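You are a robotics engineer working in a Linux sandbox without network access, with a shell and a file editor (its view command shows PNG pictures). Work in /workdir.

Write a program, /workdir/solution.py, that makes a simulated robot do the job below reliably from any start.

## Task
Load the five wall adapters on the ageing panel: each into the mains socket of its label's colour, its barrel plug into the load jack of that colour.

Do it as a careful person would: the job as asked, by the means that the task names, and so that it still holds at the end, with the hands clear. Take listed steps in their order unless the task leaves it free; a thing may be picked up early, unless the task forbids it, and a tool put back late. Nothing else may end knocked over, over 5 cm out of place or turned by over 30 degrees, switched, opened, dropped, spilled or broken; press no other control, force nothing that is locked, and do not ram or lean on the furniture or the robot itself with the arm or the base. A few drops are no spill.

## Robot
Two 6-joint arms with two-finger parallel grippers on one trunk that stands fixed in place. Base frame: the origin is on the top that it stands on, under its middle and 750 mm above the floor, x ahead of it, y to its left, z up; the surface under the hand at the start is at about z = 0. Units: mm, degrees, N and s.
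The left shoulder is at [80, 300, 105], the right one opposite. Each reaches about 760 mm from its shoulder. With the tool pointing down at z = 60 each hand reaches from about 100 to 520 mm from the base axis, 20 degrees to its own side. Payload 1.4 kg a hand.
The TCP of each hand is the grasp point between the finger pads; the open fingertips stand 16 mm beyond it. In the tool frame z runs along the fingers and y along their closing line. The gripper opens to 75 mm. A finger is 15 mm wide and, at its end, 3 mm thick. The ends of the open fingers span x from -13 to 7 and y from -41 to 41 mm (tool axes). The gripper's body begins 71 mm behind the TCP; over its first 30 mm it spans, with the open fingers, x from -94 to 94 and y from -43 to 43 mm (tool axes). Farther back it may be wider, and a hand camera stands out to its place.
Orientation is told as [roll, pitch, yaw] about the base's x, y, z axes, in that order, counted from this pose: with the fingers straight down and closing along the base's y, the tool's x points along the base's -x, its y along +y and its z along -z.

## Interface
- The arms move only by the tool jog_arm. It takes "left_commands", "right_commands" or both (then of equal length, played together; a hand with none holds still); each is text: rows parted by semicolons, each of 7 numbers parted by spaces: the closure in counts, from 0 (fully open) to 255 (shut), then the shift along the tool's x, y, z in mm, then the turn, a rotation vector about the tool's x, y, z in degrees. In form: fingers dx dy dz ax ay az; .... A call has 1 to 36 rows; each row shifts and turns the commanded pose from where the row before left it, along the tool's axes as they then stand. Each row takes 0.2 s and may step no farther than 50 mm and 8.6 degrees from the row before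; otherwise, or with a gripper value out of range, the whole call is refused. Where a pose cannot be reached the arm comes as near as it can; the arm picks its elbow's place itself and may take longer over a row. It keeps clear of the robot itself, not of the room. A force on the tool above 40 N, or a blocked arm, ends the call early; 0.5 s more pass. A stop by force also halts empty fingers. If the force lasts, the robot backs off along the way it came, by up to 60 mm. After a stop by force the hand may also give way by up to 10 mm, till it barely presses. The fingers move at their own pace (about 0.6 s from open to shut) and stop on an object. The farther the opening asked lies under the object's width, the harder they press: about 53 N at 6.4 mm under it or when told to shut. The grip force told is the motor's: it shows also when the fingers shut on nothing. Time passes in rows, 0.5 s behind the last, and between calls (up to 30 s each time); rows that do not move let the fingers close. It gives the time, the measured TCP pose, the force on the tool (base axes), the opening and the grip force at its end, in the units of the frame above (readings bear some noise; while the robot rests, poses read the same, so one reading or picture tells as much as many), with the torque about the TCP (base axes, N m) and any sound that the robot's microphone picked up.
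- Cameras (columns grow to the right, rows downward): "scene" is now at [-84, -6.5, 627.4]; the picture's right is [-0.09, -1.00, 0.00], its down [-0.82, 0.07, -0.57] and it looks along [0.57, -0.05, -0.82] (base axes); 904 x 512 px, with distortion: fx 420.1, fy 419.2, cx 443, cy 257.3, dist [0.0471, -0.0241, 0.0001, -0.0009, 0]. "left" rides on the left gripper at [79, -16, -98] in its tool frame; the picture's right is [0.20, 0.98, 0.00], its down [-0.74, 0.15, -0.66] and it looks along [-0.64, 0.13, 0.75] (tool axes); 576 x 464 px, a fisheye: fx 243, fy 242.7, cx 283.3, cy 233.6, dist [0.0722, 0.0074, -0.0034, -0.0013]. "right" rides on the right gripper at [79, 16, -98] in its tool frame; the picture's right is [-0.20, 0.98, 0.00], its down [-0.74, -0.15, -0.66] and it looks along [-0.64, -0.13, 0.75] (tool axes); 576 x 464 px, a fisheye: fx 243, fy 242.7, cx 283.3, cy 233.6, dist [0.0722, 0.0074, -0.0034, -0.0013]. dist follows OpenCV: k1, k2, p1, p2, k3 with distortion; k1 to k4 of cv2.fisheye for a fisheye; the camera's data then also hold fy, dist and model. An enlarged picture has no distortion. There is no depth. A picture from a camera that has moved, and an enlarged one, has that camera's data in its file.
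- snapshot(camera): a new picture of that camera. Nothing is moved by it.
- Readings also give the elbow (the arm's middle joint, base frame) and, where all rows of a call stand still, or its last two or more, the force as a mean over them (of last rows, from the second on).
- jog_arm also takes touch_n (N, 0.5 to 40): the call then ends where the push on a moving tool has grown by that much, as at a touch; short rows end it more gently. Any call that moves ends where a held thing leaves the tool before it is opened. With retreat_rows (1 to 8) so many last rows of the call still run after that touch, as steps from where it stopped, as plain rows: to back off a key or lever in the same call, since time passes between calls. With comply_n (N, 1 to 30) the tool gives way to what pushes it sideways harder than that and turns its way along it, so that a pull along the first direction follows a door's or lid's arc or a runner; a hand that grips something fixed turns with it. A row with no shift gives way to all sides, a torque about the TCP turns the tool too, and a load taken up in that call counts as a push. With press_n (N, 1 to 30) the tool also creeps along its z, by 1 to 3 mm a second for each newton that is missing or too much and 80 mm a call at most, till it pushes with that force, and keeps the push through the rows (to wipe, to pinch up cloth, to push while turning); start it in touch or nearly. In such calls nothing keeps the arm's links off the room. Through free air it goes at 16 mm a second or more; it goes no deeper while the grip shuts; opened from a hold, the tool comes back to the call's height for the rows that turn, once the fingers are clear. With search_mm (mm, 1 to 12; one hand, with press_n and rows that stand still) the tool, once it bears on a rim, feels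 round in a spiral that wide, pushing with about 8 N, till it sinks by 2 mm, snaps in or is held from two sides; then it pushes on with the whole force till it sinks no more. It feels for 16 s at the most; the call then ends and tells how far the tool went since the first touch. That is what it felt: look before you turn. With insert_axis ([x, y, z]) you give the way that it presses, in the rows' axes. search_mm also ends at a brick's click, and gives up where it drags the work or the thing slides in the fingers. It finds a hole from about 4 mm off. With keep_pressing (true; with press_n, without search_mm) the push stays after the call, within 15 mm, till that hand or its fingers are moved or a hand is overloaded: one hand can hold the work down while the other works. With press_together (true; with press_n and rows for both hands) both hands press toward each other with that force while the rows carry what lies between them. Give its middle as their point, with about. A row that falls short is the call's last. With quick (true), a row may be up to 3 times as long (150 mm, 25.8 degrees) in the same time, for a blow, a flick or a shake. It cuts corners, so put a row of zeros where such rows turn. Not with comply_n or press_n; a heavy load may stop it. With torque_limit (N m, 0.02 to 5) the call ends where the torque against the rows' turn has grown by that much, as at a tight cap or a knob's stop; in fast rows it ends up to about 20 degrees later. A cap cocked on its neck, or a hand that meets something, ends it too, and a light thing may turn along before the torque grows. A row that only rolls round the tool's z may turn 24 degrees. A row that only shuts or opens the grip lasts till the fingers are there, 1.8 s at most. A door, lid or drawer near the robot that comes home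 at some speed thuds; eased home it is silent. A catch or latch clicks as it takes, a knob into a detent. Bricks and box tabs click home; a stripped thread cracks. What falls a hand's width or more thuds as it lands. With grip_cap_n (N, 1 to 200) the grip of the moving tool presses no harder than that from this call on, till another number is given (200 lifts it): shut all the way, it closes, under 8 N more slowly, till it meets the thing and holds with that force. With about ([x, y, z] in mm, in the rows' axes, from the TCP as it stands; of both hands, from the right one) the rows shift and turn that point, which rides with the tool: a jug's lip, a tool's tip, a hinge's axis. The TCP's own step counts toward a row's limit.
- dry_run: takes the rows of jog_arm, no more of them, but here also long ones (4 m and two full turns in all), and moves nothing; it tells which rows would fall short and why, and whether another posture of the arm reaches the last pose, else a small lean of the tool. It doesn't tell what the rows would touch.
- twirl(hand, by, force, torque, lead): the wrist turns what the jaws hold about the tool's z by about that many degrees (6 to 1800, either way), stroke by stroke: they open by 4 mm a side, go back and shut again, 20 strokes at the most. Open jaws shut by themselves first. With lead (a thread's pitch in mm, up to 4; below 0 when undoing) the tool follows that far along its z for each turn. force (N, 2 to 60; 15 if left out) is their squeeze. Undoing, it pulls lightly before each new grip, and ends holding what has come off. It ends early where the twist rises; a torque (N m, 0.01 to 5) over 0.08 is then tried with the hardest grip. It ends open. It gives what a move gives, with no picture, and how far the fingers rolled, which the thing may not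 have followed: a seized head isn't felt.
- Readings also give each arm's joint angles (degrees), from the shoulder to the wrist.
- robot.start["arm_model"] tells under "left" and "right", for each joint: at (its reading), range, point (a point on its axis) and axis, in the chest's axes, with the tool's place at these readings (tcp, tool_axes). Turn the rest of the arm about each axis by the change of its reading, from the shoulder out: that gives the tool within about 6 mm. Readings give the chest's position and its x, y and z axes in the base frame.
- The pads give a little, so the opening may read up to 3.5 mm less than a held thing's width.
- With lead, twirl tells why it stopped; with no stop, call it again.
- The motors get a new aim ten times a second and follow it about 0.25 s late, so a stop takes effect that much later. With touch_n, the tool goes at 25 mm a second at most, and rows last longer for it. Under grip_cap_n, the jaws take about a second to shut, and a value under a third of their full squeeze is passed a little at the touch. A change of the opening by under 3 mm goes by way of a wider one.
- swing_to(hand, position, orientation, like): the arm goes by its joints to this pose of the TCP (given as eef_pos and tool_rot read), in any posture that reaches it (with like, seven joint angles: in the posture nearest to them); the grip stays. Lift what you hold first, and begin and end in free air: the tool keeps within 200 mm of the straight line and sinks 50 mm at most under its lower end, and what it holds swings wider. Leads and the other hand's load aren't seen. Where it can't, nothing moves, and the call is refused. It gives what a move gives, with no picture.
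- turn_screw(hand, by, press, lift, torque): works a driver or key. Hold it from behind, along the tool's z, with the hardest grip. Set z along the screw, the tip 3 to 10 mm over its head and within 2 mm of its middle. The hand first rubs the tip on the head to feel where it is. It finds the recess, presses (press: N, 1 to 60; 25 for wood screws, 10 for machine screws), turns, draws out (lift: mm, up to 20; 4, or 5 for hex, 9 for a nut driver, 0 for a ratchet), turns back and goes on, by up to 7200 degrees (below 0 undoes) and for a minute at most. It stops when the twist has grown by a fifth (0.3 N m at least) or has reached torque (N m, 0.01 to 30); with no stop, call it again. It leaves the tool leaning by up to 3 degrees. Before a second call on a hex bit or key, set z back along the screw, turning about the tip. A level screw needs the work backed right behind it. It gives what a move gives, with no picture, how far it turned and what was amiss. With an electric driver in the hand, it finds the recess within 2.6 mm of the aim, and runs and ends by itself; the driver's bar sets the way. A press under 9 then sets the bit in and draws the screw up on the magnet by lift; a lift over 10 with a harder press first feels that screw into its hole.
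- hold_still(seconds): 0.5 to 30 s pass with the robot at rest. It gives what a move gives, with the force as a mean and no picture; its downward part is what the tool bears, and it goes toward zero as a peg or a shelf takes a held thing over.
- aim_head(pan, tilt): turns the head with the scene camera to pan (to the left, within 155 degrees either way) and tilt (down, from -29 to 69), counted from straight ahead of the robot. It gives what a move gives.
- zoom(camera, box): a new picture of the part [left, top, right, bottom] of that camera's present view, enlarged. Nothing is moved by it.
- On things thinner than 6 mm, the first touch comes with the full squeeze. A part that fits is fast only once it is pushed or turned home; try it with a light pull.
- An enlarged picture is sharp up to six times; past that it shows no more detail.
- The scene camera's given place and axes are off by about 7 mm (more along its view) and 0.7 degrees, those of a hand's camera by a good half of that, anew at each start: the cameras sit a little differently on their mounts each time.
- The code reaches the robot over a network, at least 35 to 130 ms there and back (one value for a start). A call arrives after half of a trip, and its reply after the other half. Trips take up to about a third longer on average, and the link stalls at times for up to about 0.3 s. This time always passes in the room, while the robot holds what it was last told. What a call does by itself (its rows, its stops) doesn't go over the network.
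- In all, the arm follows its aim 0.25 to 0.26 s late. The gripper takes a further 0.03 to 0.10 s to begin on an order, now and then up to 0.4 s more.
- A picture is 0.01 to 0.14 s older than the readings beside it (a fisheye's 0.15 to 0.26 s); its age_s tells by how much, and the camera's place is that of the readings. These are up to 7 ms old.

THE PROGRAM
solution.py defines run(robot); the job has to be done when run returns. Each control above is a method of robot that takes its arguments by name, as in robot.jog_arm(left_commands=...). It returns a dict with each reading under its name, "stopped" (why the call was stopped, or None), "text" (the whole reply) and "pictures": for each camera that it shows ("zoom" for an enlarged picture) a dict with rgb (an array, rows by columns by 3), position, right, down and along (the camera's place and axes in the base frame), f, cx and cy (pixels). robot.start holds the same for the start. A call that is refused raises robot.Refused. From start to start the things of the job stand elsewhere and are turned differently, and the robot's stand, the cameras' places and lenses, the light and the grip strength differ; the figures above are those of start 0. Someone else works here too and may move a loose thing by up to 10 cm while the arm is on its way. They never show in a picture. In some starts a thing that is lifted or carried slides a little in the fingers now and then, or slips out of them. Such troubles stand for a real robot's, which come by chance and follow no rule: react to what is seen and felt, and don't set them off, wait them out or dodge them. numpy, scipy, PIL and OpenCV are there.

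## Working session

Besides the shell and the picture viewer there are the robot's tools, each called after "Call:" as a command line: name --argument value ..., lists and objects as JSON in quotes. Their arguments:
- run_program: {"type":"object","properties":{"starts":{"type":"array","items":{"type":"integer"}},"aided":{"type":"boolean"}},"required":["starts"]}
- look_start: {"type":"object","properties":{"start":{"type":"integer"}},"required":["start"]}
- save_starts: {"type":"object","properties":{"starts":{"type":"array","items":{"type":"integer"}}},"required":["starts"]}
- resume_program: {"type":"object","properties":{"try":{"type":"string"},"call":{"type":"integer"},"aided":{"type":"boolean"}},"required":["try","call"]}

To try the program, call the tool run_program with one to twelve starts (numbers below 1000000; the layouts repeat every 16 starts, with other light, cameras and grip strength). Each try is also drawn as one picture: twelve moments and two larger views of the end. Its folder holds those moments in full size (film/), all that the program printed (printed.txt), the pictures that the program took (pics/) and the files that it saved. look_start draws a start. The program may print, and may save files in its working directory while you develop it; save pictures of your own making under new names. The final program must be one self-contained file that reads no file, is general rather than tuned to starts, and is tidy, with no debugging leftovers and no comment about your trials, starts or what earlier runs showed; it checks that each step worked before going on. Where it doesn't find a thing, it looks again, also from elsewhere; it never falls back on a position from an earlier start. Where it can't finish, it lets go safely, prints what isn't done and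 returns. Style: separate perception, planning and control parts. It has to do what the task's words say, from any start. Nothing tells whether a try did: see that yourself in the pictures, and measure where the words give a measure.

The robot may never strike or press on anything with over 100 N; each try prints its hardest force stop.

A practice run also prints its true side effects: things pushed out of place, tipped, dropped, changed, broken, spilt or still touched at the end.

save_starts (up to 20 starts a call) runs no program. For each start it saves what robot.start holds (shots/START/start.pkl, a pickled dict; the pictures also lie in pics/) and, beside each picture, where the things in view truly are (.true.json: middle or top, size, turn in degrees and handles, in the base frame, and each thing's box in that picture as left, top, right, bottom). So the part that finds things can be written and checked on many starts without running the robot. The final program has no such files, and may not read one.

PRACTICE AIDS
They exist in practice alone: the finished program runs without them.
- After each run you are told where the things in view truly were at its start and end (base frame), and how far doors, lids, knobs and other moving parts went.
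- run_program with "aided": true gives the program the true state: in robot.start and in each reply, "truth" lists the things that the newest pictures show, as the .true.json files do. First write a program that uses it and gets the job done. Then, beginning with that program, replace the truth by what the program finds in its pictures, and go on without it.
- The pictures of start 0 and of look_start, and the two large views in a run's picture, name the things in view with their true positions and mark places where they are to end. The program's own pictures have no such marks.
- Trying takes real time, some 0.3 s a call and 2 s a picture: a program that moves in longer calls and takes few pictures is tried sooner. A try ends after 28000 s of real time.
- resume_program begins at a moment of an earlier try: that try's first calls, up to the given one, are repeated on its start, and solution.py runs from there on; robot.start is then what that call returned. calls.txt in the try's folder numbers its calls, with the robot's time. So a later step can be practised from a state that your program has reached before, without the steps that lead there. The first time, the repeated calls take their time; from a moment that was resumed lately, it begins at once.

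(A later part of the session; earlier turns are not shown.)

```bash
cd /workdir/work && ls && wc -l src/*.py && cat src/a_geometry.py src/e_plan.py
```

```text
__pycache__
a.png
an4.pkl
an4.py
an6.pkl
an6.py
an6b.pkl
an6b.py
an6c.py
an6d.py
b.png
ba.pkl
ba.py
build.py
dev.py
dev_solution.py
ed.py
final.py
geo.py
kin.py
lib.py
m0.png
m1.png
m2.png
m3.png
mont.py
mv.sh
plot.py
plug.pkl
prog.py
proxy.py
recs.py
show.py
shows.py
sm.py
sm.sh
src
src_v1
src_v2
src_v3
t_det.py
t_find.py
t_fing.py
t_fing2.py
t_gap.py
t_lag.py
t_lay.py
t_pl3.py
t_plan.py
t_plug.py
t_plug2.py
t_scene.py
t_slide.py
t_sur.py
t_w.py
tops.py
tr.py
  152 src/a_geometry.py
  277 src/b_pictures.py
  229 src/c_parts.py
   44 src/d_scene.py
  334 src/e_plan.py
  291 src/f_control.py
  216 src/g_skills.py
  162 src/h_job.py
 1705 total
"""Load five wall adapters, and their barrel plugs, on the ageing panel.

The arms' own readings are centimetres off and the holes leave about a millimetre, so everything is
measured against the panel. Poses are 4 x 4 matrices in the bench frame: its origin lies on the
bench under the middle of the panel's face, x runs into the panel, y to the left and z up.
Units are mm, degrees and N.
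"""
import contextlib
import copy
import functools
import itertools
from dataclasses import dataclass

import cv2
import numpy as np
from numpy.linalg import inv, norm
from scipy.spatial.transform import Rotation


# ==================================================================================================
# Geometry
# ==================================================================================================

X, Y, Z = np.eye(3)


def pose_at(position, roll=0.0, pitch=0.0, yaw=0.0):
    pose = np.eye(4)
    pose[:3, :3] = Rotation.from_euler("xyz", [roll, pitch, yaw], degrees=True).as_matrix()
    pose[:3, 3] = position
    return pose


def angles_of(pose):
    return Rotation.from_matrix(pose[:3, :3]).as_euler("xyz", degrees=True)


def from_twist(twist):
    """The pose for a shift and a rotation vector."""
    pose = np.eye(4)
    pose[:3, :3] = cv2.Rodrigues(np.radians(twist[3:]))[0]
    pose[:3, 3] = twist[:3]
    return pose


def twist_between(start, end):
    """The shift and rotation vector that lead from one pose to another, in the first one's axes."""
    step = inv(start) @ end
    return np.r_[step[:3, 3], Rotation.from_matrix(step[:3, :3]).as_rotvec(degrees=True)]


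def blend(start, end, share):
    return start @ from_twist(share * twist_between(start, end))


def shifted(pose, shift):
    pose = pose.copy()
    pose[:3, 3] += shift
    return pose


def carry_points(pose, points):
    return np.asarray(points, float) @ pose[:3, :3].T + pose[:3, 3]


def lattice(*axes):
    return np.array(list(itertools.product(*axes)), float)


def ramp(value, low, high):
    return np.clip((value - low) / (high - low), 0.0, 1.0)


# ==================================================================================================
# The things of the job
# ==================================================================================================

COLOURS = ("red", "yellow", "green", "blue", "white")  # the panel's fields, from left to right
SOCKET_PITCH = 114.0
SOCKET_HEIGHT = 42.0
PRINT_PITCH = 113.25  # the printed fields lie a little closer together than the sockets
PANEL_HEIGHT = 78.0
PANEL_HALF_LENGTH = 295.0
BENCH_LOW, BENCH_HIGH = (-340, -480), (20, 480)  # the stretch of bench in front of the panel


@dataclass(frozen=True)
class Kind:
    """A part's shape. Its frame lies on its axis at the colour mark; x points to the contacts."""
    name: str
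    half_width: float
    half_height: float
    tail: float      # x at which the lead leaves
    rear: float      # x at which the body begins
    face: float      # x of the panel when the part is home
    tip: float       # x of the panel when the contacts just touch it
    socket_y: float  # its socket, from the middle of the field
    pinch: tuple     # where the fingertips' lowest corner goes
    tilt: float      # the hand's lean that keeps the flared fingers off the panel
    pushes: tuple    # the forces that are tried, one after the other, to snap it home
    good_fit: float  # the share of its outline that lies on a picture's edges when nothing is amiss

    @property
    def depth(self):
        """How far its contacts go into the socket."""
        return self.tip - self.face


ADAPTER = Kind("adapter", 18.0, 13.0, -43.0, -31.0, 32.0, 51.0, 22.0, (-6.0, 0.0, -6.0), 25.0, (24, 29, 34), 0.92)
PLUG = Kind("barrel plug", 5.5, 5.5, -19.0, -7.5, 17.3, 26.8, -30.0, (-4.0, 0.0, -4.2), 30.0, (13, 17, 22), 0.72)


@dataclass(frozen=True)
class Part:
    colour: str
    kind: Kind

    def __str__(self):
        return f"{self.colour} {self.kind.name}"

    @property
    def seat(self):
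        """Its pose when it is pushed home."""
        y = (2 - COLOURS.index(self.colour)) * SOCKET_PITCH + self.kind.socket_y
        return pose_at([-self.kind.face, y, SOCKET_HEIGHT])

    @property
    def partner(self):
        """The part at the other end of its lead."""
        return Part(self.colour, PLUG if self.kind is ADAPTER else ADAPTER)


PARTS = [Part(colour, kind) for kind in (ADAPTER, PLUG) for colour in COLOURS]
MOST_GAP = 1.5  # a part that stands out of its socket by no more than this is home


def gap(part, pose):
    return part.seat[0, 3] - pose[0, 3]


def is_home(part, pose):
    return pose is not None and gap(part, pose) < MOST_GAP and norm(pose[:3, 3] - part.seat[:3, 3]) < 5


def has_entered(part, pose):
    return gap(part, pose) < part.kind.depth - 1 and norm(pose[1:3, 3] - part.seat[1:3, 3]) < 8


def without(poses, *parts):
    return {other: pose for other, pose in poses.items() if other not in parts}


# ==================================================================================================
# Planning: room for the hand
# ==================================================================================================

FINGERS_DOWN = np.diag([-1.0, 1.0, -1.0, 1.0])  # the tool's axes at roll, pitch and yaw 0
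LOOKOUT = 75.0                                  # how far above a grip the hand first looks at a part
CARRYING_HEIGHT = 100.0                         # at which a part's lead, too, clears the other parts
LEAD_OVERSHOOT = 55.0                           # a part goes this much too far to draw its lead into line
PANEL_BOXES = [(pose_at([45, 0, PANEL_HEIGHT / 2]), [45, PANEL_HALF_LENGTH, PANEL_HEIGHT / 2]),
               (pose_at([60, 0, PANEL_HEIGHT + 10]), [25, PANEL_HALF_LENGTH, 10])]


class Obstacles:
    """The panel and some parts, as boxes."""

    def __init__(self, poses):
        boxes = list(PANEL_BOXES)
        for part, pose in poses.items():
            kind = part.kind
            for start, end, *halves in ((kind.rear, kind.face, kind.half_width, kind.half_height),
                                        (kind.face, kind.tip, 0.65 * kind.half_width, 3),
                                        (kind.tail - 15, kind.rear, 3.5, 3.5)):
                boxes.append((pose @ pose_at((start + end) / 2 * X), [(end - start) / 2, *halves]))
        self.to_box = inv(np.array([pose for pose, _ in boxes]))
        self.halves = np.array([halves for _, halves in boxes])

    def clearance(self, points):
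        local = points @ self.to_box[:, :3, :3].transpose(0, 2, 1) + self.to_box[:, None, :3, 3]
        return (abs(local) - self.halves[:, None]).max(-1).min()


@functools.cache
def hand_points(opening):
    """Points on the fingers, the gripper's body and the camera, in tool axes."""
    points = [lattice([-45, 0, 45], np.linspace(-45, 45, 5), [-71]),
              lattice([70, 94], np.linspace(-38, 38, 5), [-80, -110])]
    for z in np.arange(15.5, -60, -5):
        front, back, thickness = (np.interp(z, [-60, -22, -12, 15.5], course) for course in
                                  ([-38, -30, -23, -4], [22, 10, 7, 7], [18, 9, 6.5, 2.5]))
        sides = np.outer([1, -1], [opening / 2, opening / 2 + thickness]).ravel()
        points.append(lattice(np.linspace(front, back, 5), sides, [z]))
    return np.vstack(points)


def raised(points, heights):
    return np.vstack([points + height * Z for height in heights])


@dataclass(frozen=True)
class Grip:
    kind: Kind
    tilt: float
    slide: float = 0.0  # along the part, from the usual place
    gap: float = 8.0    # from the part to each open finger
    turn: float = 0.0   # 180 takes it from the front
    rise: float = 0.0   # above the usual place

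    def hand(self):
        """The hand's pose in the part's frame."""
        middle = pose_at((self.kind.pinch[0] + 5 + self.slide) * X, yaw=self.turn)
        corner = middle @ pose_at([-5, 0, self.kind.pinch[2] + self.rise], pitch=-self.tilt)
        return corner @ FINGERS_DOWN @ pose_at(-FINGER_CORNER)

    @property
    def plain(self):
        """The usual grip with the hand turned as in this one."""
        return Grip(self.kind, self.tilt, turn=self.turn)

    @property
    def opening(self):
        return 2 * (self.kind.half_width + self.gap)

    @property
    def oddness(self):
        return (abs(self.tilt - self.kind.tilt) / 10 + abs(self.slide) / 10 + (8 - self.gap) / 3
                + self.turn / 90 + self.rise / 3)

    def likeness(self, other):
        return (self.tilt == other.tilt) / 2 + (self.slide == other.slide) + (self.gap == other.gap)

    def room(self, pose, obstacles):
        """How near the open hand comes to anything while it descends on a part at this pose."""
        points = carry_points(pose @ self.hand, hand_points(self.opening))
        return obstacles.clearance(raised(points, (0, 8, 18, 30, 45)))


@functools.cache
def grips_for(kind):
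    tilts = kind.tilt + np.array([5, 0, -5, -10, -20, -30, -40])
    slides, rises = ((0, -12, 10, 22), (0, 7)) if kind is ADAPTER else ((0, -3, 8), (0,))
    return [Grip(kind, *choice) for choice in lattice(tilts, slides, (8, 4), (0, 180), rises)]


def level(pose):
    return pose_at(pose[:3, 3], yaw=angles_of(pose)[2])


def route(part, start, end, others):
    """The poses through which a part is carried: out from under things, up, across and down."""
    kind, obstacles = part.kind, Obstacles(others)
    top = lattice(np.linspace(kind.tail, kind.tip, 14), np.linspace(-1, 1, 7) * kind.half_width, [kind.half_height])
    column = raised(carry_points(start, top), np.arange(8, 50, 6))
    back = next((b for b in range(0, 100, 10) if obstacles.clearance(column - b * X) > 3), 0)
    ys = [start[1, 3], end[1, 3]]
    passes_adapter = kind is PLUG and part.partner in others and ys[0] > others[part.partner][1, 3] > ys[1]
    if passes_adapter or (kind is ADAPTER and ys[0] > ys[1] + SOCKET_PITCH):
        ys.insert(1, ys[1] - LEAD_OVERSHOOT)
    passed = any(abs(pose[1, 3] - np.clip(pose[1, 3], min(ys), max(ys))) < (30 if pose[2, 3] > 30 else 10)
                 for pose in others.values())
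    height = CARRYING_HEIGHT if passed else max(start[2, 3] + 20, end[2, 3] + 5, 45)
    nearest = -kind.tip - 12
    across = min(start[0, 3] - back, nearest - (60 if passed else 0))
    yaws = [angles_of(start)[2]] + 2 * [angles_of(end)[2]]
    return [shifted(start, [-back, 0, 2]), shifted(start, [-back, 0, 20]),
            *(pose_at([across, y, height], yaw=yaw) for y, yaw in zip(ys, yaws)),
            pose_at([min(end[0, 3], nearest), ys[-1], height], yaw=yaws[-1]), end]


# ==================================================================================================
# Planning: what is moved next, where to, and by which arm
#
# A loaded field's lead hangs out over the bench in a loop. Fingers that work under such a loop
# catch it, so a field is loaded only once the other sets are out of its lane.
# ==================================================================================================

LANE_HALF_WIDTH, LANE_LENGTH = 45.0, 215.0
FINGER_ROOM = 22.0
LEAD_SPAN = 190.0   # how far a lead's two ends can be set apart without pulling at each other
PAIR_SPACING = 56.0  # from an adapter to the plug that is laid beside it
MOST_SHIFTS, MOST_FAILURES = 4, 8  # for one part


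@dataclass
class Move:
    part: Part
    arm: "Worker"
    grip: Grip
    goal: np.ndarray
    among_leads: bool
    done: bool = False
    failed: bool = False

    @property
    def into_socket(self):
        return np.allclose(self.goal, self.part.seat)

    def suits(self, planned, found, others):
        """Whether it still works for a part that is found at a pose other than the one planned for."""
        change = twist_between(level(planned), level(found))
        return norm(change[:3]) < 15 and abs(change[5]) < 25 and self.grip.room(level(found), Obstacles(others)) > 1


def lane(colour):
    """The y round which a loaded field's lead hangs."""
    return np.mean([Part(colour, kind).seat[1, 3] for kind in (ADAPTER, PLUG)])


def intrusion(colour, part, pose, margin=0.0):
    """How far a part at this pose, with a margin beside it, lies within that field's lane."""
    aside = LANE_HALF_WIDTH + margin + part.kind.half_width - abs(pose[1, 3] - lane(colour))
    return max(0.0, min(aside, pose[0, 3] + part.kind.tip + LANE_LENGTH))


def crowds(colour, part, pose, spare=0.0):
    """Whether a part lies in another field's lane, or so little beyond it that its lead would tow it in."""
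    beyond = (pose[1, 3] - lane(colour)) * (lane(colour) - lane(part.colour)) > 0
    margin = np.interp(pose[0, 3], [-130, -90], [12, 45]) if beyond else 0
    return colour != part.colour and intrusion(colour, part, pose, margin + spare) > 0


def room_at(part, place, poses):
    """How near a part that is laid at this place, or the hand that lays it there, comes to anything."""
    kind, obstacles = part.kind, Obstacles(without(poses, part))
    outline = lattice(np.linspace(kind.tail - 20, kind.tip, 16), np.linspace(-1, 1, 5) * kind.half_width, [-2])
    return min(Grip(kind, kind.tilt).room(place, obstacles), obstacles.clearance(carry_points(place, outline)))


class Planner:
    """Chooses the next move from where the parts lie now and from how the earlier moves went."""

    def __init__(self, poses, seated, arms, history):
        self.poses, self.seated, self.arms, self.history = poses, seated, arms, history
        self.loose = without(poses, *seated)
        self.loaded = {part.colour for part in seated}

    def failures(self, part):
        return [move for move in self.history if move.part == part and move.failed]

    def move_for(self, part, even_if_crowded):
        """The next move toward getting this part home, or None."""
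        if part.kind is ADAPTER and not has_entered(part, self.poses[part]):
            in_lane = [other for other, pose in self.loose.items() if crowds(part.colour, other, pose)]
            for other in sorted(in_lane, key=lambda other: abs(self.poses[other][1, 3] - lane(other.colour))):
                if move := self.set_aside(other):
                    return move
            if not even_if_crowded and any(intrusion(part.colour, other, self.poses[other]) > 12 for other in in_lane):
                return None
            if part.partner in self.loose and (move := self.prepare(part.partner)):
                return move
        return (self.workable(part, [part.seat]) or self.shift(part, self.resting_places(part, {}))
                or self.make_room(part))

    def prepare(self, plug):
        """The move that a plug needs before its adapter is loaded, or None.

        An adapter that is carried past its plug twists the lead, and one loaded over it shuts it in.
        """
        pose, loaded = self.poses[plug], {plug.partner: plug.partner.seat}
        if pose[1, 3] > plug.partner.seat[1, 3] or Grip(PLUG, PLUG.tilt).room(level(pose), Obstacles(loaded)) < 3:
            return self.shift(plug, itertools.chain(self.places_before_jack(plug), self.resting_places(plug, loaded)))
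        return None

    def make_room(self, part):
        """A move that takes away a loose part which leaves the fingers no room at this one, or None."""
        grip, pose = Grip(part.kind, part.kind.tilt), level(self.poses[part])
        for other, other_pose in without(self.loose, part).items():
            if grip.room(pose, Obstacles({other: other_pose})) < min(2, grip.room(pose, Obstacles({}))):
                away = (place for place in self.resting_places(other, {}) if grip.room(pose, Obstacles({other: place})) > 8)
                if move := self.shift(other, away):
                    return move
        return None

    def loading_order(self):
        """The loose parts in the order in which loaded fields are least in the way of the parts to come."""
        def hindrance(first, later):
            covered = sum(ramp(intrusion(first, part, pose, 4 * FINGER_ROOM), 0, 5 * FINGER_ROOM) ** 4
                          for part, pose in self.loose.items() if part.colour == later)
            room_beyond = first in (COLOURS[0], COLOURS[-1])
            return covered * (1 if room_beyond else 5) + 10 * is_spread(later) * (not is_spread(first))

        def is_spread(colour):
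            ys = [pose[1, 3] for part, pose in self.loose.items() if part.colour == colour]
            return np.ptp(ys) > 1.5 * SOCKET_PITCH

        waiting = [colour for colour in COLOURS if Part(colour, ADAPTER) in self.loose]
        costs = {pair: hindrance(*pair) for pair in itertools.permutations(waiting, 2)}
        order = min(itertools.permutations(waiting),
                    key=lambda colours: sum(costs[pair] for pair in itertools.combinations(colours, 2)))
        begun = [colour for colour in COLOURS if colour not in waiting]
        parts = [Part(colour, kind) for colour in (*begun, *order) for kind in (ADAPTER, PLUG)]
        due = [part for part in parts if part in self.loose and (part.kind is ADAPTER or part.partner in self.seated)]
        return sorted(due, key=lambda part: len(self.failures(part)) >= MOST_FAILURES / 2)

    def set_aside(self, part):
        """A move that takes a part out of the other fields' lanes; a partner that lies in its way goes first."""
        y, partner = self.poses[part][1, 3], self.loose.get(part.partner)
        for place in itertools.islice(self.waiting_places(part), 3):
            way = np.sign(place[1, 3] - y) if abs(place[1, 3] - y) > 15 else np.sign(y)
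            limit = way * place[1, 3] + PAIR_SPACING
            if partner is not None and way * y < way * partner[1, 3] < limit - 10:
                beyond = self.waiting_places(part.partner, lambda y: way * y >= limit)
                move = self.shift(part.partner, itertools.islice(beyond, 3))
            else:
                move = self.shift(part, [place])
            if move:
                return move
        return None

    def waiting_places(self, part, allowed=lambda y: True):
        """Places in no other field's lane, free but for the part's partner, the nearest first."""
        start = self.poses[part][:2, 3]
        places = [pose_at([x, y, part.kind.half_height]) for x, y in lattice((-135, -115, -95), np.arange(-400, 386, 5))
                  if allowed(y) and norm([x, y] - start) < LEAD_SPAN]
        for place in sorted(places, key=lambda place: abs(place[1, 3] - start[1]) + place[0, 3]):
            if (not any(crowds(colour, part, place, 12) for colour in COLOURS)
                    and room_at(part, place, without(self.poses, part.partner)) > 8 and self.can_load_from(part, place)):
                yield place

    def places_before_jack(self, plug):
        places = (pose_at([x, plug.seat[1, 3] + aside, PLUG.half_height], yaw=-20)
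                  for aside, x in lattice((0, 10, -10), (-120, -100)))
        return (place for place in places if room_at(plug, place, self.poses) > 8 and self.can_load_from(plug, place))

    def can_load_from(self, part, place):
        hand = Grip(part.kind, part.kind.tilt - 5).hand
        return any(min(arm.leeway(place @ hand), arm.leeway(part.seat @ hand)) > 8
                   and arm.can_follow([shifted(place @ hand, LOOKOUT * Z), shifted(place @ hand, -15 * X)])
                   for arm in self.arms)

    def resting_places(self, part, coming):
        """Places from which the part can well be loaded, free also of the coming poses, the best first."""
        poses = {**self.poses, **coming}
        start, partner = poses[part], poses.get(part.partner, poses[part])

        def cost(place):
            covered = sum(ramp(intrusion(colour, part, place, FINGER_ROOM), 0, 30) * (3 if colour in self.loaded else 1)
                          for colour in COLOURS if colour != part.colour)
            way = norm(place[:2, 3] - start[:2, 3]) / 200 + abs(place[1, 3] - part.seat[1, 3]) / 300
            return covered + way + abs(angles_of(place)[2]) / 60

        places = [pose_at([x, y, part.kind.half_height], yaw=yaw)
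                  for x, y, yaw in lattice(np.arange(-100, -221, -30), np.arange(-360, 361, 20), (0, 35, -35, 80, -80))
                  if norm([x, y] - partner[:2, 3]) < LEAD_SPAN]
        free = (place for place in sorted(places, key=cost) if norm(twist_between(start, place)) > 25
                and min(room_at(part, place, poses), room_at(part, place, self.poses)) > 8)
        return itertools.islice(free, 40)

    def shift(self, part, places):
        shifts = sum(move.part == part and move.done and not move.into_socket for move in self.history)
        return self.workable(part, places) if shifts < MOST_SHIFTS else None

    def workable(self, part, goals):
        """The move to the first of these goals for which there is a grip and an arm, or None."""
        start, others, failures = level(self.poses[part]), without(self.poses, part), self.failures(part)
        if len(failures) >= MOST_FAILURES:
            return None
        obstacles = Obstacles(others)
        costs = {grip: grip.oddness + 4 * ramp(room, 8, 0) + sum(grip.likeness(old.grip) for old in failures)
                 for grip in grips_for(part.kind) if (room := grip.room(start, obstacles)) > 1.5}
        among_leads = any(intrusion(colour, part, start, FINGER_ROOM) for colour in self.loaded)

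        def leeways(pose, stances):
            """The joints' leeway at this pose, for those pairs of an arm and a plain grip that reach it."""
            return {(arm, plain): spare for arm, plain in stances if (spare := arm.leeway(pose @ plain.hand)) > 5}

        @functools.cache
        def can_take(arm, plain):
            hand = start @ plain.hand
            return arm.can_follow([shifted(hand, LOOKOUT * Z), hand, shifted(hand, -12 * X)])

        at_start = leeways(start, {(arm, grip.plain) for arm in self.arms for grip in costs})
        for goal in goals if at_start else ():
            at_goal = leeways(goal, at_start)
            rated = {(arm, grip): cost + 3 * ramp(min(at_start[arm, grip.plain], at_goal[arm, grip.plain]), 40, 0)
                     for grip, cost in costs.items() for arm in self.arms if (arm, grip.plain) in at_goal}
            choices = ((arm, grip) for arm, grip in sorted(rated, key=rated.get)
                       if grip.room(goal, obstacles) > 2 and can_take(arm, grip.plain))
            for arm, grip in itertools.islice(choices, 8):
                if arm.can_follow([pose @ grip.hand for pose in route(part, start, goal, others)]):
                    return Move(part, arm, grip, goal, among_leads)
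        return None
```

```bash
cd /workdir/work && cat src/g_skills.py
```

```text
# ==================================================================================================
# Control: picking up, plugging in and putting down
# ==================================================================================================

STANDOFF = 4.0  # from the contacts to the panel while they are lined up
AIMS = [(0, 0), (0, 0), (0, 3), (0, -3), (2.5, 0), (-2.5, 0)]  # tried in turn, as y and z from the socket


class Worker(Arm):
    """An arm with the skills of the job."""

    held = None  # the pose of the part that it holds, in tool axes

    @property
    def load(self):
        """The held part's pose on the bench."""
        return self.hand @ self.held

    def pose_for(self, x, y, z, tilt, yaw=0):
        """A hand pose, with y and yaw counted toward this arm's own side."""
        return pose_at([x, self.outward * y, z], 0, -tilt, self.outward * yaw) @ FINGERS_DOWN

    def park(self):
        """Rises, and goes to where it is clear of the work and out of the scene camera's way."""
        rest = self.chain.chest @ self.pose_for(320, 375, 110, 15)
        for _ in range(3):
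            with contextlib.suppress(Setback):
                if norm(twist_between(self.hand, rest)) > 25:
                    self.move(shifted(self.hand, max(0, 105 - self.hand[2, 3]) * Z), rest, pace=35)
        self.anchor()

    def calibrate(self):
        """Looks at the panel from several sides, to learn the arm's flaws and where its fingers are."""
        self.look()
        self.anchor()
        views = [self.view]
        for vantage in ((-70, 200, 125, 35, 0), (-130, 200, 140, 15, -25), (-130, 60, 130, 35, 15),
                        (-70, 0, 125, 30, -10), (-80, 120, 115, 25, -35), (-110, 140, 150, 20, 10),
                        (-60, 260, 120, 25, -15), (-150, 20, 110, 25, -20)):
            with contextlib.suppress(Setback):
                self.move(self.pose_for(*vantage))
                self.look()
                views.append(self.view)
            if len(self.sightings) >= 6 and (mount := locate_fingers(views, self.mount, self.width)) is not None:
                self.mount = mount
                self.learn()
                return
        raise Setback(f"the {self.side} camera doesn't make out the panel and its own fingers")

    def find(self, part, known, middle, reach, expected=None):
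        """The exact pose of a part that lies within reach of a point under the camera, or None."""
        picture = self.close_up(lattice(*np.column_stack([middle - reach, middle + reach]), [0, 26]))
        detected = detect_parts([self.view, picture], [part], known, middle - reach - 35, middle + reach + 35)
        for rough in (detected.get(part), expected):
            if rough is not None:
                pose = pose_on_bench(self.close_up(body_corners(part.kind, rough, 8)), part, rough)
                if pose is not None:
                    return pose
        return None

    def look_over(self, spot):
        """Looks down on a point of the bench; tells whether the arm gets there."""
        for tilt in (25, 5, -15):
            hand = pose_at([min(spot[0], -65), spot[1], 115], pitch=-tilt) @ FINGERS_DOWN
            if self.leeway(hand) > 5 and self.can_follow([hand]):
                self.move(hand)
                self.look()
                return True
        return False

    def approach(self, move, pose, others):
        """Goes over the part and gives its exact pose, or None if it isn't there."""
        self.opening = move.grip.opening
        lookout = shifted(level(pose) @ move.grip.hand, LOOKOUT * Z)
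        self.move(shifted(lookout, 20 * Z), lookout)
        self.look()
        if has_entered(move.part, pose):
            return self.see_socket(move.part)
        return self.find(move.part, others, pose[:2, 3], 55, pose)

    def follow(self, part, pose):
        """Looks anew at a part that lies at about this pose."""
        from_hand = inv(self.hand) @ pose
        self.look()
        guess = self.hand @ from_hand
        pose = pose_near(self.close_up(body_corners(part.kind, guess, 8)), part, guess)
        if pose is None:
            raise Setback(f"the {part} doesn't show where it lay")
        return pose

    def pick_up(self, move, pose):
        part, grip = move.part, move.grip

        def above(height):
            return shifted(level(pose) @ grip.hand, height * Z)

        hover = part.kind.half_height - part.kind.pinch[2] + (4 if move.among_leads else 10)
        if move.among_leads:  # fingers that come down shut and open just over the part brush leads aside
            self.set_opening(1)
        self.move(above(LOOKOUT), above(hover + 6))
        for height, tolerance in ((hover, (4, 2.5, 4)), (0, (3, 2.5, 2.2))):
            for _ in range(4):
                self.settle(above(height))
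                self.set_opening(grip.opening)
                pose = self.follow(part, pose)
                miss = twist_between(shifted(level(pose), height * Z), self.hand @ inv(grip.hand))
                trace("miss", miss)
                if np.all(abs(miss[:3]) < tolerance):
                    break
            else:
                raise Setback(f"the fingers don't get round the {part}")
        self.set_opening(0)
        trace("width", self.width)
        if not -3 < self.width - 2 * part.kind.half_width < 1:
            raise Setback(f"the fingers didn't shut cleanly on the {part}")
        offset = twist_between(self.hand @ inv(grip.hand), pose) * [1, 0, 1, 0, 1, 0]  # the pads centre it
        self.held = inv(grip.hand) @ from_twist(offset)
        self.track(part)

    def holds(self, part):
        return self.held is not None and self.width > 2 * part.kind.half_width - 5

    def track(self, part):
        """Looks at the held part and gives its pose."""
        if not self.holds(part):
            raise Setback(f"the {part} has slipped out of the fingers")
        self.look()
        corners = raised(body_corners(part.kind, self.load, 8), (0, -part.kind.half_height / 2))
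        pose = pose_in_fingers(self.close_up(corners), part, self.load)
        if pose is None:
            raise Setback(f"the {part} has turned in the fingers")
        self.held = inv(self.hand) @ pose
        return pose

    def check_grip(self, part, others):
        """Makes sure that the fingers still hold enough of the part, and can take it all the way home."""
        overlap = part.kind.half_height - carry_points(inv(self.held), FINGER_CORNER)[2]
        at_home = carry_points(part.seat @ inv(self.held), hand_points(2 * part.kind.half_width))
        if overlap < 0.55 * part.kind.half_height or Obstacles(others).clearance(at_home) < 0.5:
            raise Setback(f"the {part} has slid too far in the fingers")

    def carry(self, part, end, others):
        for pose in route(part, self.load, end, others):
            if norm(twist_between(self.load, pose)) > 4:
                self.move(pose @ inv(self.held), pace=14)

    def line_up(self, part, goal, others):
        tip = pose_at(part.kind.tip * X)
        for _ in range(4):
            self.check_grip(part, others)
            self.settle(goal @ inv(self.held))
            miss = twist_between(goal @ tip, self.track(part) @ tip)
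            trace("tip", miss)
            if norm(miss[1:3]) < 1.3:
                return

    def press_home(self, part):
        """Pushes ever harder till the contacts snap home; tells whether they did."""
        snapped, hand = False, shifted(self.hand, gap(part, self.load) * X)
        for force in part.kind.pushes:
            with contextlib.suppress(Setback):  # an arm that pushes this hard may count as blocked
                self.thrust(hand, force * X)
            snapped |= self.heard_snap
            self.track(part)
            trace("GAP", round(gap(part, self.load), 2), force, snapped, twist_between(part.seat, self.load))
            if gap(part, self.load) < (MOST_GAP if snapped else MOST_GAP / 2):
                return True
            hand = part.seat @ inv(self.held)  # which straightens a part that has jammed askew
        return snapped

    def plug_in(self, part, others):
        start = shifted(part.seat, -(part.kind.depth + STANDOFF) * X)
        if not has_entered(part, self.load):
            self.carry(part, shifted(start, -8 * X), others)
            self.track(part)
        for aim in AIMS:
            if not has_entered(part, self.load):
                self.line_up(part, shifted(start, [0, *aim]), others)
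                self.settle(shifted(start, [STANDOFF + 6, *aim]) @ inv(self.held), force=3 * X)
                self.track(part)
                trace("GAP", round(gap(part, self.load), 2))
            if has_entered(part, self.load) and self.press_home(part):
                return
            self.back_off(part)
        raise Setback(f"the {part} doesn't go into its socket")

    def back_off(self, part):
        """Draws the held part straight back till its contacts are clear of the panel."""
        depth = part.kind.depth - gap(part, self.load)
        if depth > 3:
            self.thrust(shifted(self.hand, -depth * X), -part.kind.pushes[0] / 4 * X)
        if depth > -STANDOFF:
            self.move(shifted(self.hand, -2 * STANDOFF * X))

    def put_down(self, part, place, others):
        self.carry(part, shifted(place, 8 * Z), others)
        with contextlib.suppress(Setback):
            self.track(part)
        self.settle(place @ inv(self.held), force=-1.0 * Z)

    def let_go(self, opening):
        """Eases any strain, opens the fingers and lifts them away."""
        self.held = None
        with contextlib.suppress(Setback):
            if abs(self.joints - self.aim()).max() > 1.5:
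                self.move(self.hand)
        with contextlib.suppress(Setback):
            self.set_opening(opening)
        self.sag = np.clip(self.sag, -0.3, 0.3)
        with contextlib.suppress(Setback):
            self.move(shifted(self.hand, [-2, 0, 25]), shifted(self.hand, [-4, 0, 50]), pace=12)

    def see_socket(self, part):
        return pose_in_socket(self.close_up(body_corners(part.kind, part.seat, 12)), part)
```

```bash
cd /workdir/work && cat src/f_control.py src/h_job.py
```

```text
# ==================================================================================================
# Control: an arm's kinematics, and their calibration from what its camera sees
# ==================================================================================================

JOINTS = [0, 1, 3, 4, 5, 6]  # the readings' third joint doesn't exist


class Chain:
    """An arm's joints. flaws holds a small twist for each joint's mounting, and one for the tool."""

    def __init__(self, model, chest):
        self.at = np.array(model["at"])[JOINTS]
        self.limits = np.array(model["range"])[JOINTS]
        self.axes = np.array(model["axis"])[JOINTS]
        self.links = np.diff(np.vstack([np.array(model["point"])[JOINTS], model["tcp"]]), axis=0, prepend=0)
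        self.tool = np.eye(4)
        self.tool[:3, :3] = Rotation.from_matrix(np.transpose(model["tool_axes"])).as_matrix()
        self.chest = chest
        self.set_flaws(np.zeros((7, 6)))

    def set_flaws(self, flaws):
        self.flaws = flaws
        self.mountings = [shifted(from_twist(flaw), link) for flaw, link in zip(flaws, self.links)]

    def frames(self, joints):
        """The frame at each joint, before it turns, and that at the TCP."""
        frames = [self.chest @ self.mountings[0]]
        for axis, angle, mounting in zip(self.axes, joints - self.at, self.mountings[1:]):
            frames.append(frames[-1] @ from_twist(np.concatenate([np.zeros(3), angle * axis])) @ mounting)
        return np.array(frames)

    def hand(self, joints):
        return self.frames(joints)[-1] @ self.tool

    def jacobian(self, joints):
        """The hand's twist, in its own axes, for one degree of each joint."""
        frames = self.frames(joints)
        hand = frames[-1] @ self.tool
        axes = (frames[:-1, :3, :3] @ self.axes[..., None])[..., 0]
        shifts = np.radians(np.cross(axes, hand[:3, 3] - frames[:-1, :3, 3]))
        return np.hstack([shifts @ hand[:3, :3], axes @ hand[:3, :3]]).T

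    def solve(self, hand, joints):
        """The joint angles, near the given ones, that bring the hand as near to this pose as can be."""
        for _ in range(25):
            miss = twist_between(self.hand(joints), hand)
            if norm(miss) < 0.01:
                break
            slopes = self.jacobian(joints)
            step = np.linalg.solve(slopes.T @ slopes + 1e-4 * np.eye(6), slopes.T @ miss)
            joints = joints + step * min(1.0, 20 / abs(step).max())
        return joints

    def leeway(self, hand):
        """By how many degrees the joints stay clear of their ends at this pose; below 0 out of reach."""
        joints = self.solve(hand, self.at)
        if norm(twist_between(self.hand(joints), hand)) > 1:
            return -90.0
        stretched_elbow = 25
        return min((joints - self.limits[:, 0]).min(), (self.limits[:, 1] - joints).min(),
                   joints[2] - stretched_elbow)

    def calibrate(self, sightings):
        """Finds the flaws that best explain pairs of joint readings and seen hand poses."""
        spread = np.tile([0.5, 0.5, 0.5, 0.3, 0.3, 0.3], (7, 1))
        spread[:6, 3:] += 2.5 * abs(self.axes)
        spread[0, :3], spread[6, 3:] = (12, 12, 3), 1.0
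        noise = np.array([0.8, 0.8, 0.8, 0.25, 0.25, 0.25])
        for _ in range(2):
            rows, misses = [np.diag(1 / spread.ravel())], [-(self.flaws / spread).ravel()]
            for joints, seen in sightings:
                frames = self.frames(joints)
                hand = frames[-1] @ self.tool
                local = inv(hand) @ frames
                axes = local[:, :3, :3].transpose(0, 2, 1)
                levers = np.radians(np.cross(local[:, None, :3, 3], axes))
                slopes = np.block([[axes, np.zeros_like(axes)], [levers, axes]])
                rows.append((slopes.reshape(-1, 6) / noise).T)
                misses.append(twist_between(hand, seen) / noise)
            step = np.linalg.lstsq(np.vstack(rows), np.concatenate(misses), rcond=None)[0]
            self.set_flaws(self.flaws + step.reshape(7, 6))


# ==================================================================================================
# Control: moving an arm and looking with its camera
# ==================================================================================================

FULL_OPENING = 75.0
MOST_ROWS = 36
JOINT_STIFFNESS = np.radians([75e3, 75e3, 75e3, 9.5e3, 9.5e3, 9.5e3])  # N mm a degree
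WIGGLE = np.array([0.9, 1.6, 1.9, 1.9, 1.8, 1.6])  # degrees that break each joint's friction
MOST_LAG = 3.5  # degrees by which a joint may trail its aim before the hand counts as caught


class Setback(Exception):
    """A step didn't work; the job takes stock and tries again."""


class Arm:
    def __init__(self, robot, side, bench_from_base):
        self.robot, self.side = robot, side
        self.outward = 1 if side == "left" else -1
        chest = pose_at(robot.start["chest position"])
        self.nominal = Chain(robot.start["arm_model"][side], chest)
        self.chain = Chain(robot.start["arm_model"][side], bench_from_base @ chest)
        self.read(robot.start)
        self.command = self.reading  # what the motors aim at
        self.adrift = True           # whether that is only roughly known
        self.sag = np.zeros(6)       # how far the joints come to rest from their aim
        self.opening = FULL_OPENING
        self.balance = white_balance(robot.start["pictures"][side]["rgb"])
        self.view = Picture(robot.start["pictures"][side], self.balance)
        self.mount = inv(self.reading) @ self.view.pose
        self.sightings = []          # joint readings with the camera's seen pose
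        self.leftover = np.zeros(6)  # what the calibration doesn't explain of the last sighting

    def read(self, reply):
        def value(name):
            return reply[f"{self.side}_{name}"]

        self.reading = pose_at(value("eef_pos"), *value("tool_rot")) @ FINGERS_DOWN
        self.joints = self.nominal.solve(self.reading, np.array(value("joint angles"))[JOINTS])
        self.width = value("width")
        self.heard_snap = "snap" in reply["text"]

    def correction(self, joints):
        """The last sighting's leftover, fading with the distance from where it was made."""
        if not self.sightings:
            return np.eye(4)
        return from_twist(self.leftover * np.exp(-(norm(joints - self.sightings[-1][0]) / 40) ** 2))

    @property
    def hand(self):
        return self.chain.hand(self.joints) @ self.correction(self.joints)

    def bulk(self):
        """Sets of corners round its foot and its upper arm."""
        foot, shoulder, elbow = self.chain.frames(self.joints)[:3, :3, 3]
        ring = np.array([pose_at(X, yaw=yaw)[:3, 0] for yaw in range(0, 360, 30)])
        return [np.vstack([foot * (X + Y) + 70 * ring, shoulder + 70 * ring]),
                np.vstack([shoulder + 45 * ring, elbow + 45 * ring])]

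    def joints_for(self, hand, near):
        joints = self.chain.solve(hand, near)
        return self.chain.solve(hand @ inv(self.correction(joints)), joints)

    def rows(self, path):
        """The rows of jog_arm that lead the arm through these joint angles, and the command after each."""
        poses = [self.command]
        for joints in path:
            start, end = poses[-1], self.nominal.hand(joints - self.sag)
            twist = twist_between(start, end)
            count = int(max(norm(twist[:3]) / 45, norm(twist[3:]) / 8)) + 1
            poses += [blend(start, end, k / count) for k in range(1, count + 1)]
        return [self.row(*step) for step in zip(poses, poses[1:])], poses[1:]

    def row(self, start, end):
        closure = round(255 * (1 - self.opening / FULL_OPENING))
        return f"{closure} " + " ".join(f"{v:.4f}" for v in twist_between(start, end))

    def play(self, path):
        rows, poses = self.rows(path)
        for first in range(0, len(rows), MOST_ROWS):
            batch = rows[first:first + MOST_ROWS]
            reply = self.robot.jog_arm(**{f"{self.side}_commands": ";".join(batch)})
            self.read(reply)
            self.command = poses[first + len(batch) - 1]
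            if reply["stopped"] or "out of reach" in reply["text"]:
                self.command, self.adrift = self.reading, True
                raise Setback(f"the {self.side} arm was held up: {reply['stopped'] or 'out of reach'}")

    def anchor(self):
        """Makes the motors' aim known again, by setting it outright; the hand must be in free air."""
        if self.adrift:
            aim = self.nominal.hand(self.joints - self.sag)
            with contextlib.suppress(self.robot.Refused):
                self.read(self.robot.swing_to(hand=self.side, position=aim[:3, 3].tolist(),
                                              orientation=angles_of(aim @ FINGERS_DOWN).tolist(),
                                              like=np.insert(self.joints, 2, 0).tolist()))
                self.command, self.adrift = aim, False
                trace("anchor", twist_between(aim, self.reading))

    def path_through(self, hands, pace):
        """Joint angles along straight lines through the hand poses, one for each pace mm."""
        path, start = [self.joints], self.hand
        for end in hands:
            twist = twist_between(start, end)
            count = int(max(norm(twist[:3]), 4 * norm(twist[3:])) / pace) + 1
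            for k in range(1, count + 1):
                path.append(self.joints_for(blend(start, end, k / count), path[-1]))
            start = end
        return path[1:]

    def leeway(self, hand):
        return min(self.chain.leeway(hand), self.chain.leeway(shifted(hand, 50 * Z)))

    def can_follow(self, hands):
        """Whether the arm gets through these hand poses without meeting the robot itself."""
        poses = [self.command] + [self.nominal.hand(joints) for joints in self.path_through(hands, 150)]
        rows = [self.row(*step) for step in zip(poses, poses[1:])]
        with contextlib.suppress(self.robot.Refused):
            return "fall short" not in self.robot.dry_run(**{f"{self.side}_commands": ";".join(rows)})["text"]
        return False

    def check_free(self):
        if abs(self.joints - self.aim()).max() > MOST_LAG:
            raise Setback(f"the {self.side} hand is caught on something")

    def move(self, *hands, pace=25):
        path = self.path_through(hands, pace)
        self.play(path + path[-1:])
        self.check_free()

    def wiggle(self, joints):
        """A turn of all joints at once that leaves the TCP where it is."""
        shifts = self.nominal.jacobian(joints)[:3]
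        still = np.eye(6) - np.linalg.pinv(shifts) @ shifts
        choices = (lattice([1], *[[1, -1]] * 5) * WIGGLE) @ still
        return choices[(abs(choices) / WIGGLE).min(1).argmax()]

    def strain(self, joints, force):
        """How far the soft joints must be aimed past these angles for the hand to push with this force."""
        local = force @ self.chain.hand(joints)[:3, :3]
        return np.degrees(local @ self.chain.jacobian(joints)[:3]) / JOINT_STIFFNESS

    def aim(self):
        """The joint angles at which the present command would leave a free arm."""
        return self.nominal.solve(self.command, self.joints) + self.sag

    def settle(self, hand, force=None, size=1.0):
        """Goes a short way and comes to rest exactly: a dying wiggle frees the joints of their friction.

        With a force, the hand is expected to meet something there and to push on it that hard.
        """
        start, end = self.aim(), self.joints_for(hand, self.joints)
        wiggle = size * self.wiggle(end)
        if force is not None:
            end = end + self.strain(end, force)
        self.play([start + (end - start) * ramp(k, 0, 3.6) + wiggle * (-1) ** k * ramp(k, 12, 1)
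                   for k in range(1, 14)])
        if force is None:
            self.check_free()
            self.sag = np.clip(self.sag + 0.6 * np.clip(self.joints - end, -1, 1), -2.5, 2.5)
            trace("sag", self.sag)

    def thrust(self, hand, force):
        """Pushes toward this pose with a force that swells and fades."""
        start, end = self.aim(), self.joints_for(hand, self.joints)
        strain = self.strain(end, force)
        self.play([start + (end - start) * ramp(k, -1, 2) + share * strain
                   for k, share in enumerate((0.15, 0.35, 0.55, 0.8, 1, 1, 0.5, 0, 0))])

    def set_opening(self, opening):
        if opening != self.opening:
            self.opening = opening
            self.play([self.aim()] * 3)

    def snapshot(self):
        return Picture(self.robot.snapshot(camera=self.side)["pictures"][self.side], self.balance)

    def look(self):
        """Takes a picture and learns from the panel in it where the hand truly is; tells if it could."""
        self.view = self.snapshot()
        guess = self.hand @ self.mount
        if len(self.sightings) > 3:
            camera = locate_camera([self.view], guess, (3, 1), (6, 3, 1.5, 1))
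        else:
            camera = search_hand_camera(self.view, guess)
        self.view.pose = guess if camera is None else camera
        if camera is not None:
            trace("look", self.side, twist_between(self.hand, camera @ inv(self.mount)))
            self.sightings = [old for old in self.sightings if norm(old[0] - self.joints) > 6]
            self.sightings.append((self.joints, camera))
            self.learn()
        return camera is not None

    def learn(self):
        hands = [(joints, camera @ inv(self.mount)) for joints, camera in self.sightings]
        self.chain.calibrate(hands)
        self.leftover = twist_between(self.chain.hand(hands[-1][0]), hands[-1][1])

    def close_up(self, points):
        """An enlarged picture of these points from where the arm last looked."""
        box = self.view.box_around(points, 90)
        if box is None:
            raise Setback(f"the {self.side} camera doesn't show what it should")
        reply = self.robot.zoom(camera=self.side, box=box)
        trace("@", "zoom", self.view.pose, self.balance)
        return Picture(reply["pictures"]["zoom"], self.balance).seen_from(self.view.pose)


# ==================================================================================================
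# The job
# ==================================================================================================

MOST_STEPS = 45


class Job:
    def __init__(self, robot):
        self.robot = robot
        self.scene = SceneCamera(robot)
        self.arms = []
        self.poses = {}         # where each part was last seen
        self.seen_close = {}    # what a hand's camera made of a part: its pose, or None if it wasn't found
        self.seated = set()
        self.history = []

    def work(self):
        self.get_ready()
        for _ in range(MOST_STEPS):
            self.take_stock()
            move = self.next_move() or (self.inspect() and self.next_move())
            if not move:
                return
            self.attempt(move)

    def get_ready(self):
        if not any(self.scene.aim(pan, tilt) for pan, tilt in ((0, 56), (12, 48), (-12, 62))):
            raise Setback("the panel isn't to be seen")
        self.arms = [Worker(self.robot, side, self.scene.bench_from_base) for side in ("left", "right")]
        for arm in self.arms:
            arm.calibrate()
            arm.park()

    def note(self, part, pose):
        """Takes down what a hand's camera has seen of a part."""
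        self.seen_close[part] = pose
        self.seated.discard(part)
        self.poses.pop(part, None)
        if is_home(part, pose):
            self.seated.add(part)
        if pose is not None:
            self.poses[part] = pose

    def take_stock(self):
        """Finds all parts: from above, and those that don't show there with a hand's camera."""
        before = self.poses
        known = {part: pose for part, pose in self.seen_close.items() if pose is not None}
        self.poses = {**known, **self.scene.survey(known, [bulk for arm in self.arms for bulk in arm.bulk()])}
        trace("MISSING", [str(part) for part in PARTS if part not in self.poses])
        for part in PARTS:
            if part not in self.poses and part not in self.seen_close:
                self.search(part, before.get(part, self.poses.get(part.partner, part.seat)))

    def search(self, part, near):
        """Looks for a part with the hands' cameras: first at this pose, then ever further from it."""
        trace("NOTE search", str(part), near[:2, 3])
        spots = sorted(lattice((-90, -210), np.arange(-330, 331, 165)), key=lambda spot: norm(spot - near[:2, 3]))
        pose = None
        for spot in (near[:2, 3], *spots):
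            arm, idle = self.arms if spot[1] > 0 else self.arms[::-1]
            with contextlib.suppress(Setback):
                idle.park()
                if arm.look_over(spot):
                    if norm(spot - part.seat[:2, 3]) < 115:
                        pose = arm.see_socket(part)
                    if pose is None:
                        pose = arm.find(part, without(self.poses, part), spot, 85)
            if pose is not None:
                break
        trace("NOTE found", None if pose is None else (pose[:3, 3], angles_of(pose)))
        self.note(part, pose)
        arm.park()

    def inspect(self):
        """Checks that the loaded parts are still home; tells whether any has come loose."""
        doubtful = [part for part in self.seated if not self.scene.shows_home(part)]
        for part in doubtful:
            self.search(part, part.seat)
        return not self.seated.issuperset(doubtful)

    def next_move(self):
        """The next move. A part is passed over only after a close look has shown how it truly lies."""
        planner = Planner(self.poses, self.seated, self.arms, self.history)
        for even_if_crowded, part in itertools.product((False, True), planner.loading_order()):
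            if move := planner.move_for(part, even_if_crowded):
                return move
            if part not in self.seen_close:
                self.search(part, self.poses[part])
                return self.next_move()
        return None

    def attempt(self, move):
        """Carries a move out, unless a look from close by shows the part elsewhere than planned for."""
        part, arm, planned = move.part, move.arm, self.poses[move.part]
        trace("MOVE", str(part), arm.side, planned[:2, 3].round(), angles_of(planned)[2].round(), "->", move.goal[:2, 3].round(), angles_of(move.goal)[2].round(), "grip", move.grip.tilt, move.grip.slide, move.grip.gap, move.grip.turn, move.among_leads)
        try:
            pose, looked_before = arm.approach(move, planned, without(self.poses, part)), part in self.seen_close
            self.note(part, pose)
            if pose is not None and move.suits(planned, pose, without(self.poses, part)):
                self.carry_out(move)
            else:
                trace("NOTE elsewhere", None if pose is None else (pose[:3, 3], angles_of(pose)))
                move.failed = looked_before or pose is None
                if pose is None:
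                    self.search(part, planned)
        except Setback as setback:
            print(f"Setback: {setback}.")
            move.failed = True
            self.recover(move)
        if move.failed or move.done:
            self.history.append(move)
        arm.park()

    def carry_out(self, move):
        part, arm, others = move.part, move.arm, without(self.poses, move.part)
        self.seen_close = {other: pose for other, pose in self.seen_close.items()
                           if other in self.seated or (other.colour != part.colour and pose is not None)}
        arm.pick_up(move, self.poses[part])
        if move.into_socket:
            arm.plug_in(part, others)
        else:
            arm.put_down(part, move.goal, others)
        arm.let_go(move.grip.opening)
        self.poses[part], move.done = move.goal, True
        if move.into_socket:
            arm.look()
            if (pose := arm.see_socket(part)) is not None:
                self.note(part, pose)
            if part not in self.seated:
                raise Setback(f"the {part} hasn't stayed home")

    def recover(self, move):
        """Frees the hand after a setback. What it still holds goes below its socket, or back where it lay."""
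        part, arm = move.part, move.arm
        if arm.holds(part):
            now, place = {**self.poses, part: arm.load}, self.poses[part]
            if norm(arm.load[:3, 3] - part.seat[:3, 3]) < 45:
                place = next(Planner(now, self.seated, self.arms, self.history).resting_places(part, {}), place)
            for _ in range(3):
                with contextlib.suppress(Setback):
                    if arm.holds(part):
                        arm.back_off(part)
                        arm.put_down(part, place, without(self.poses, part))
                    break
        if arm.held is not None:
            self.poses[part] = arm.load
        arm.let_go(move.grip.opening)


def run(robot):
    job = Job(robot)
    try:
        job.work()
    except (Setback, robot.Refused) as trouble:
        print(f"Stopped: {trouble}.")
        for arm in job.arms:
            with contextlib.suppress(robot.Refused):
                arm.let_go(min(arm.width + 16, FULL_OPENING))
                arm.park()
    undone = [str(part) for part in PARTS if part not in job.seated]
    print(f"Not plugged in: {', '.join(undone)}." if undone else "All five adapters and their plugs are home.")
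```

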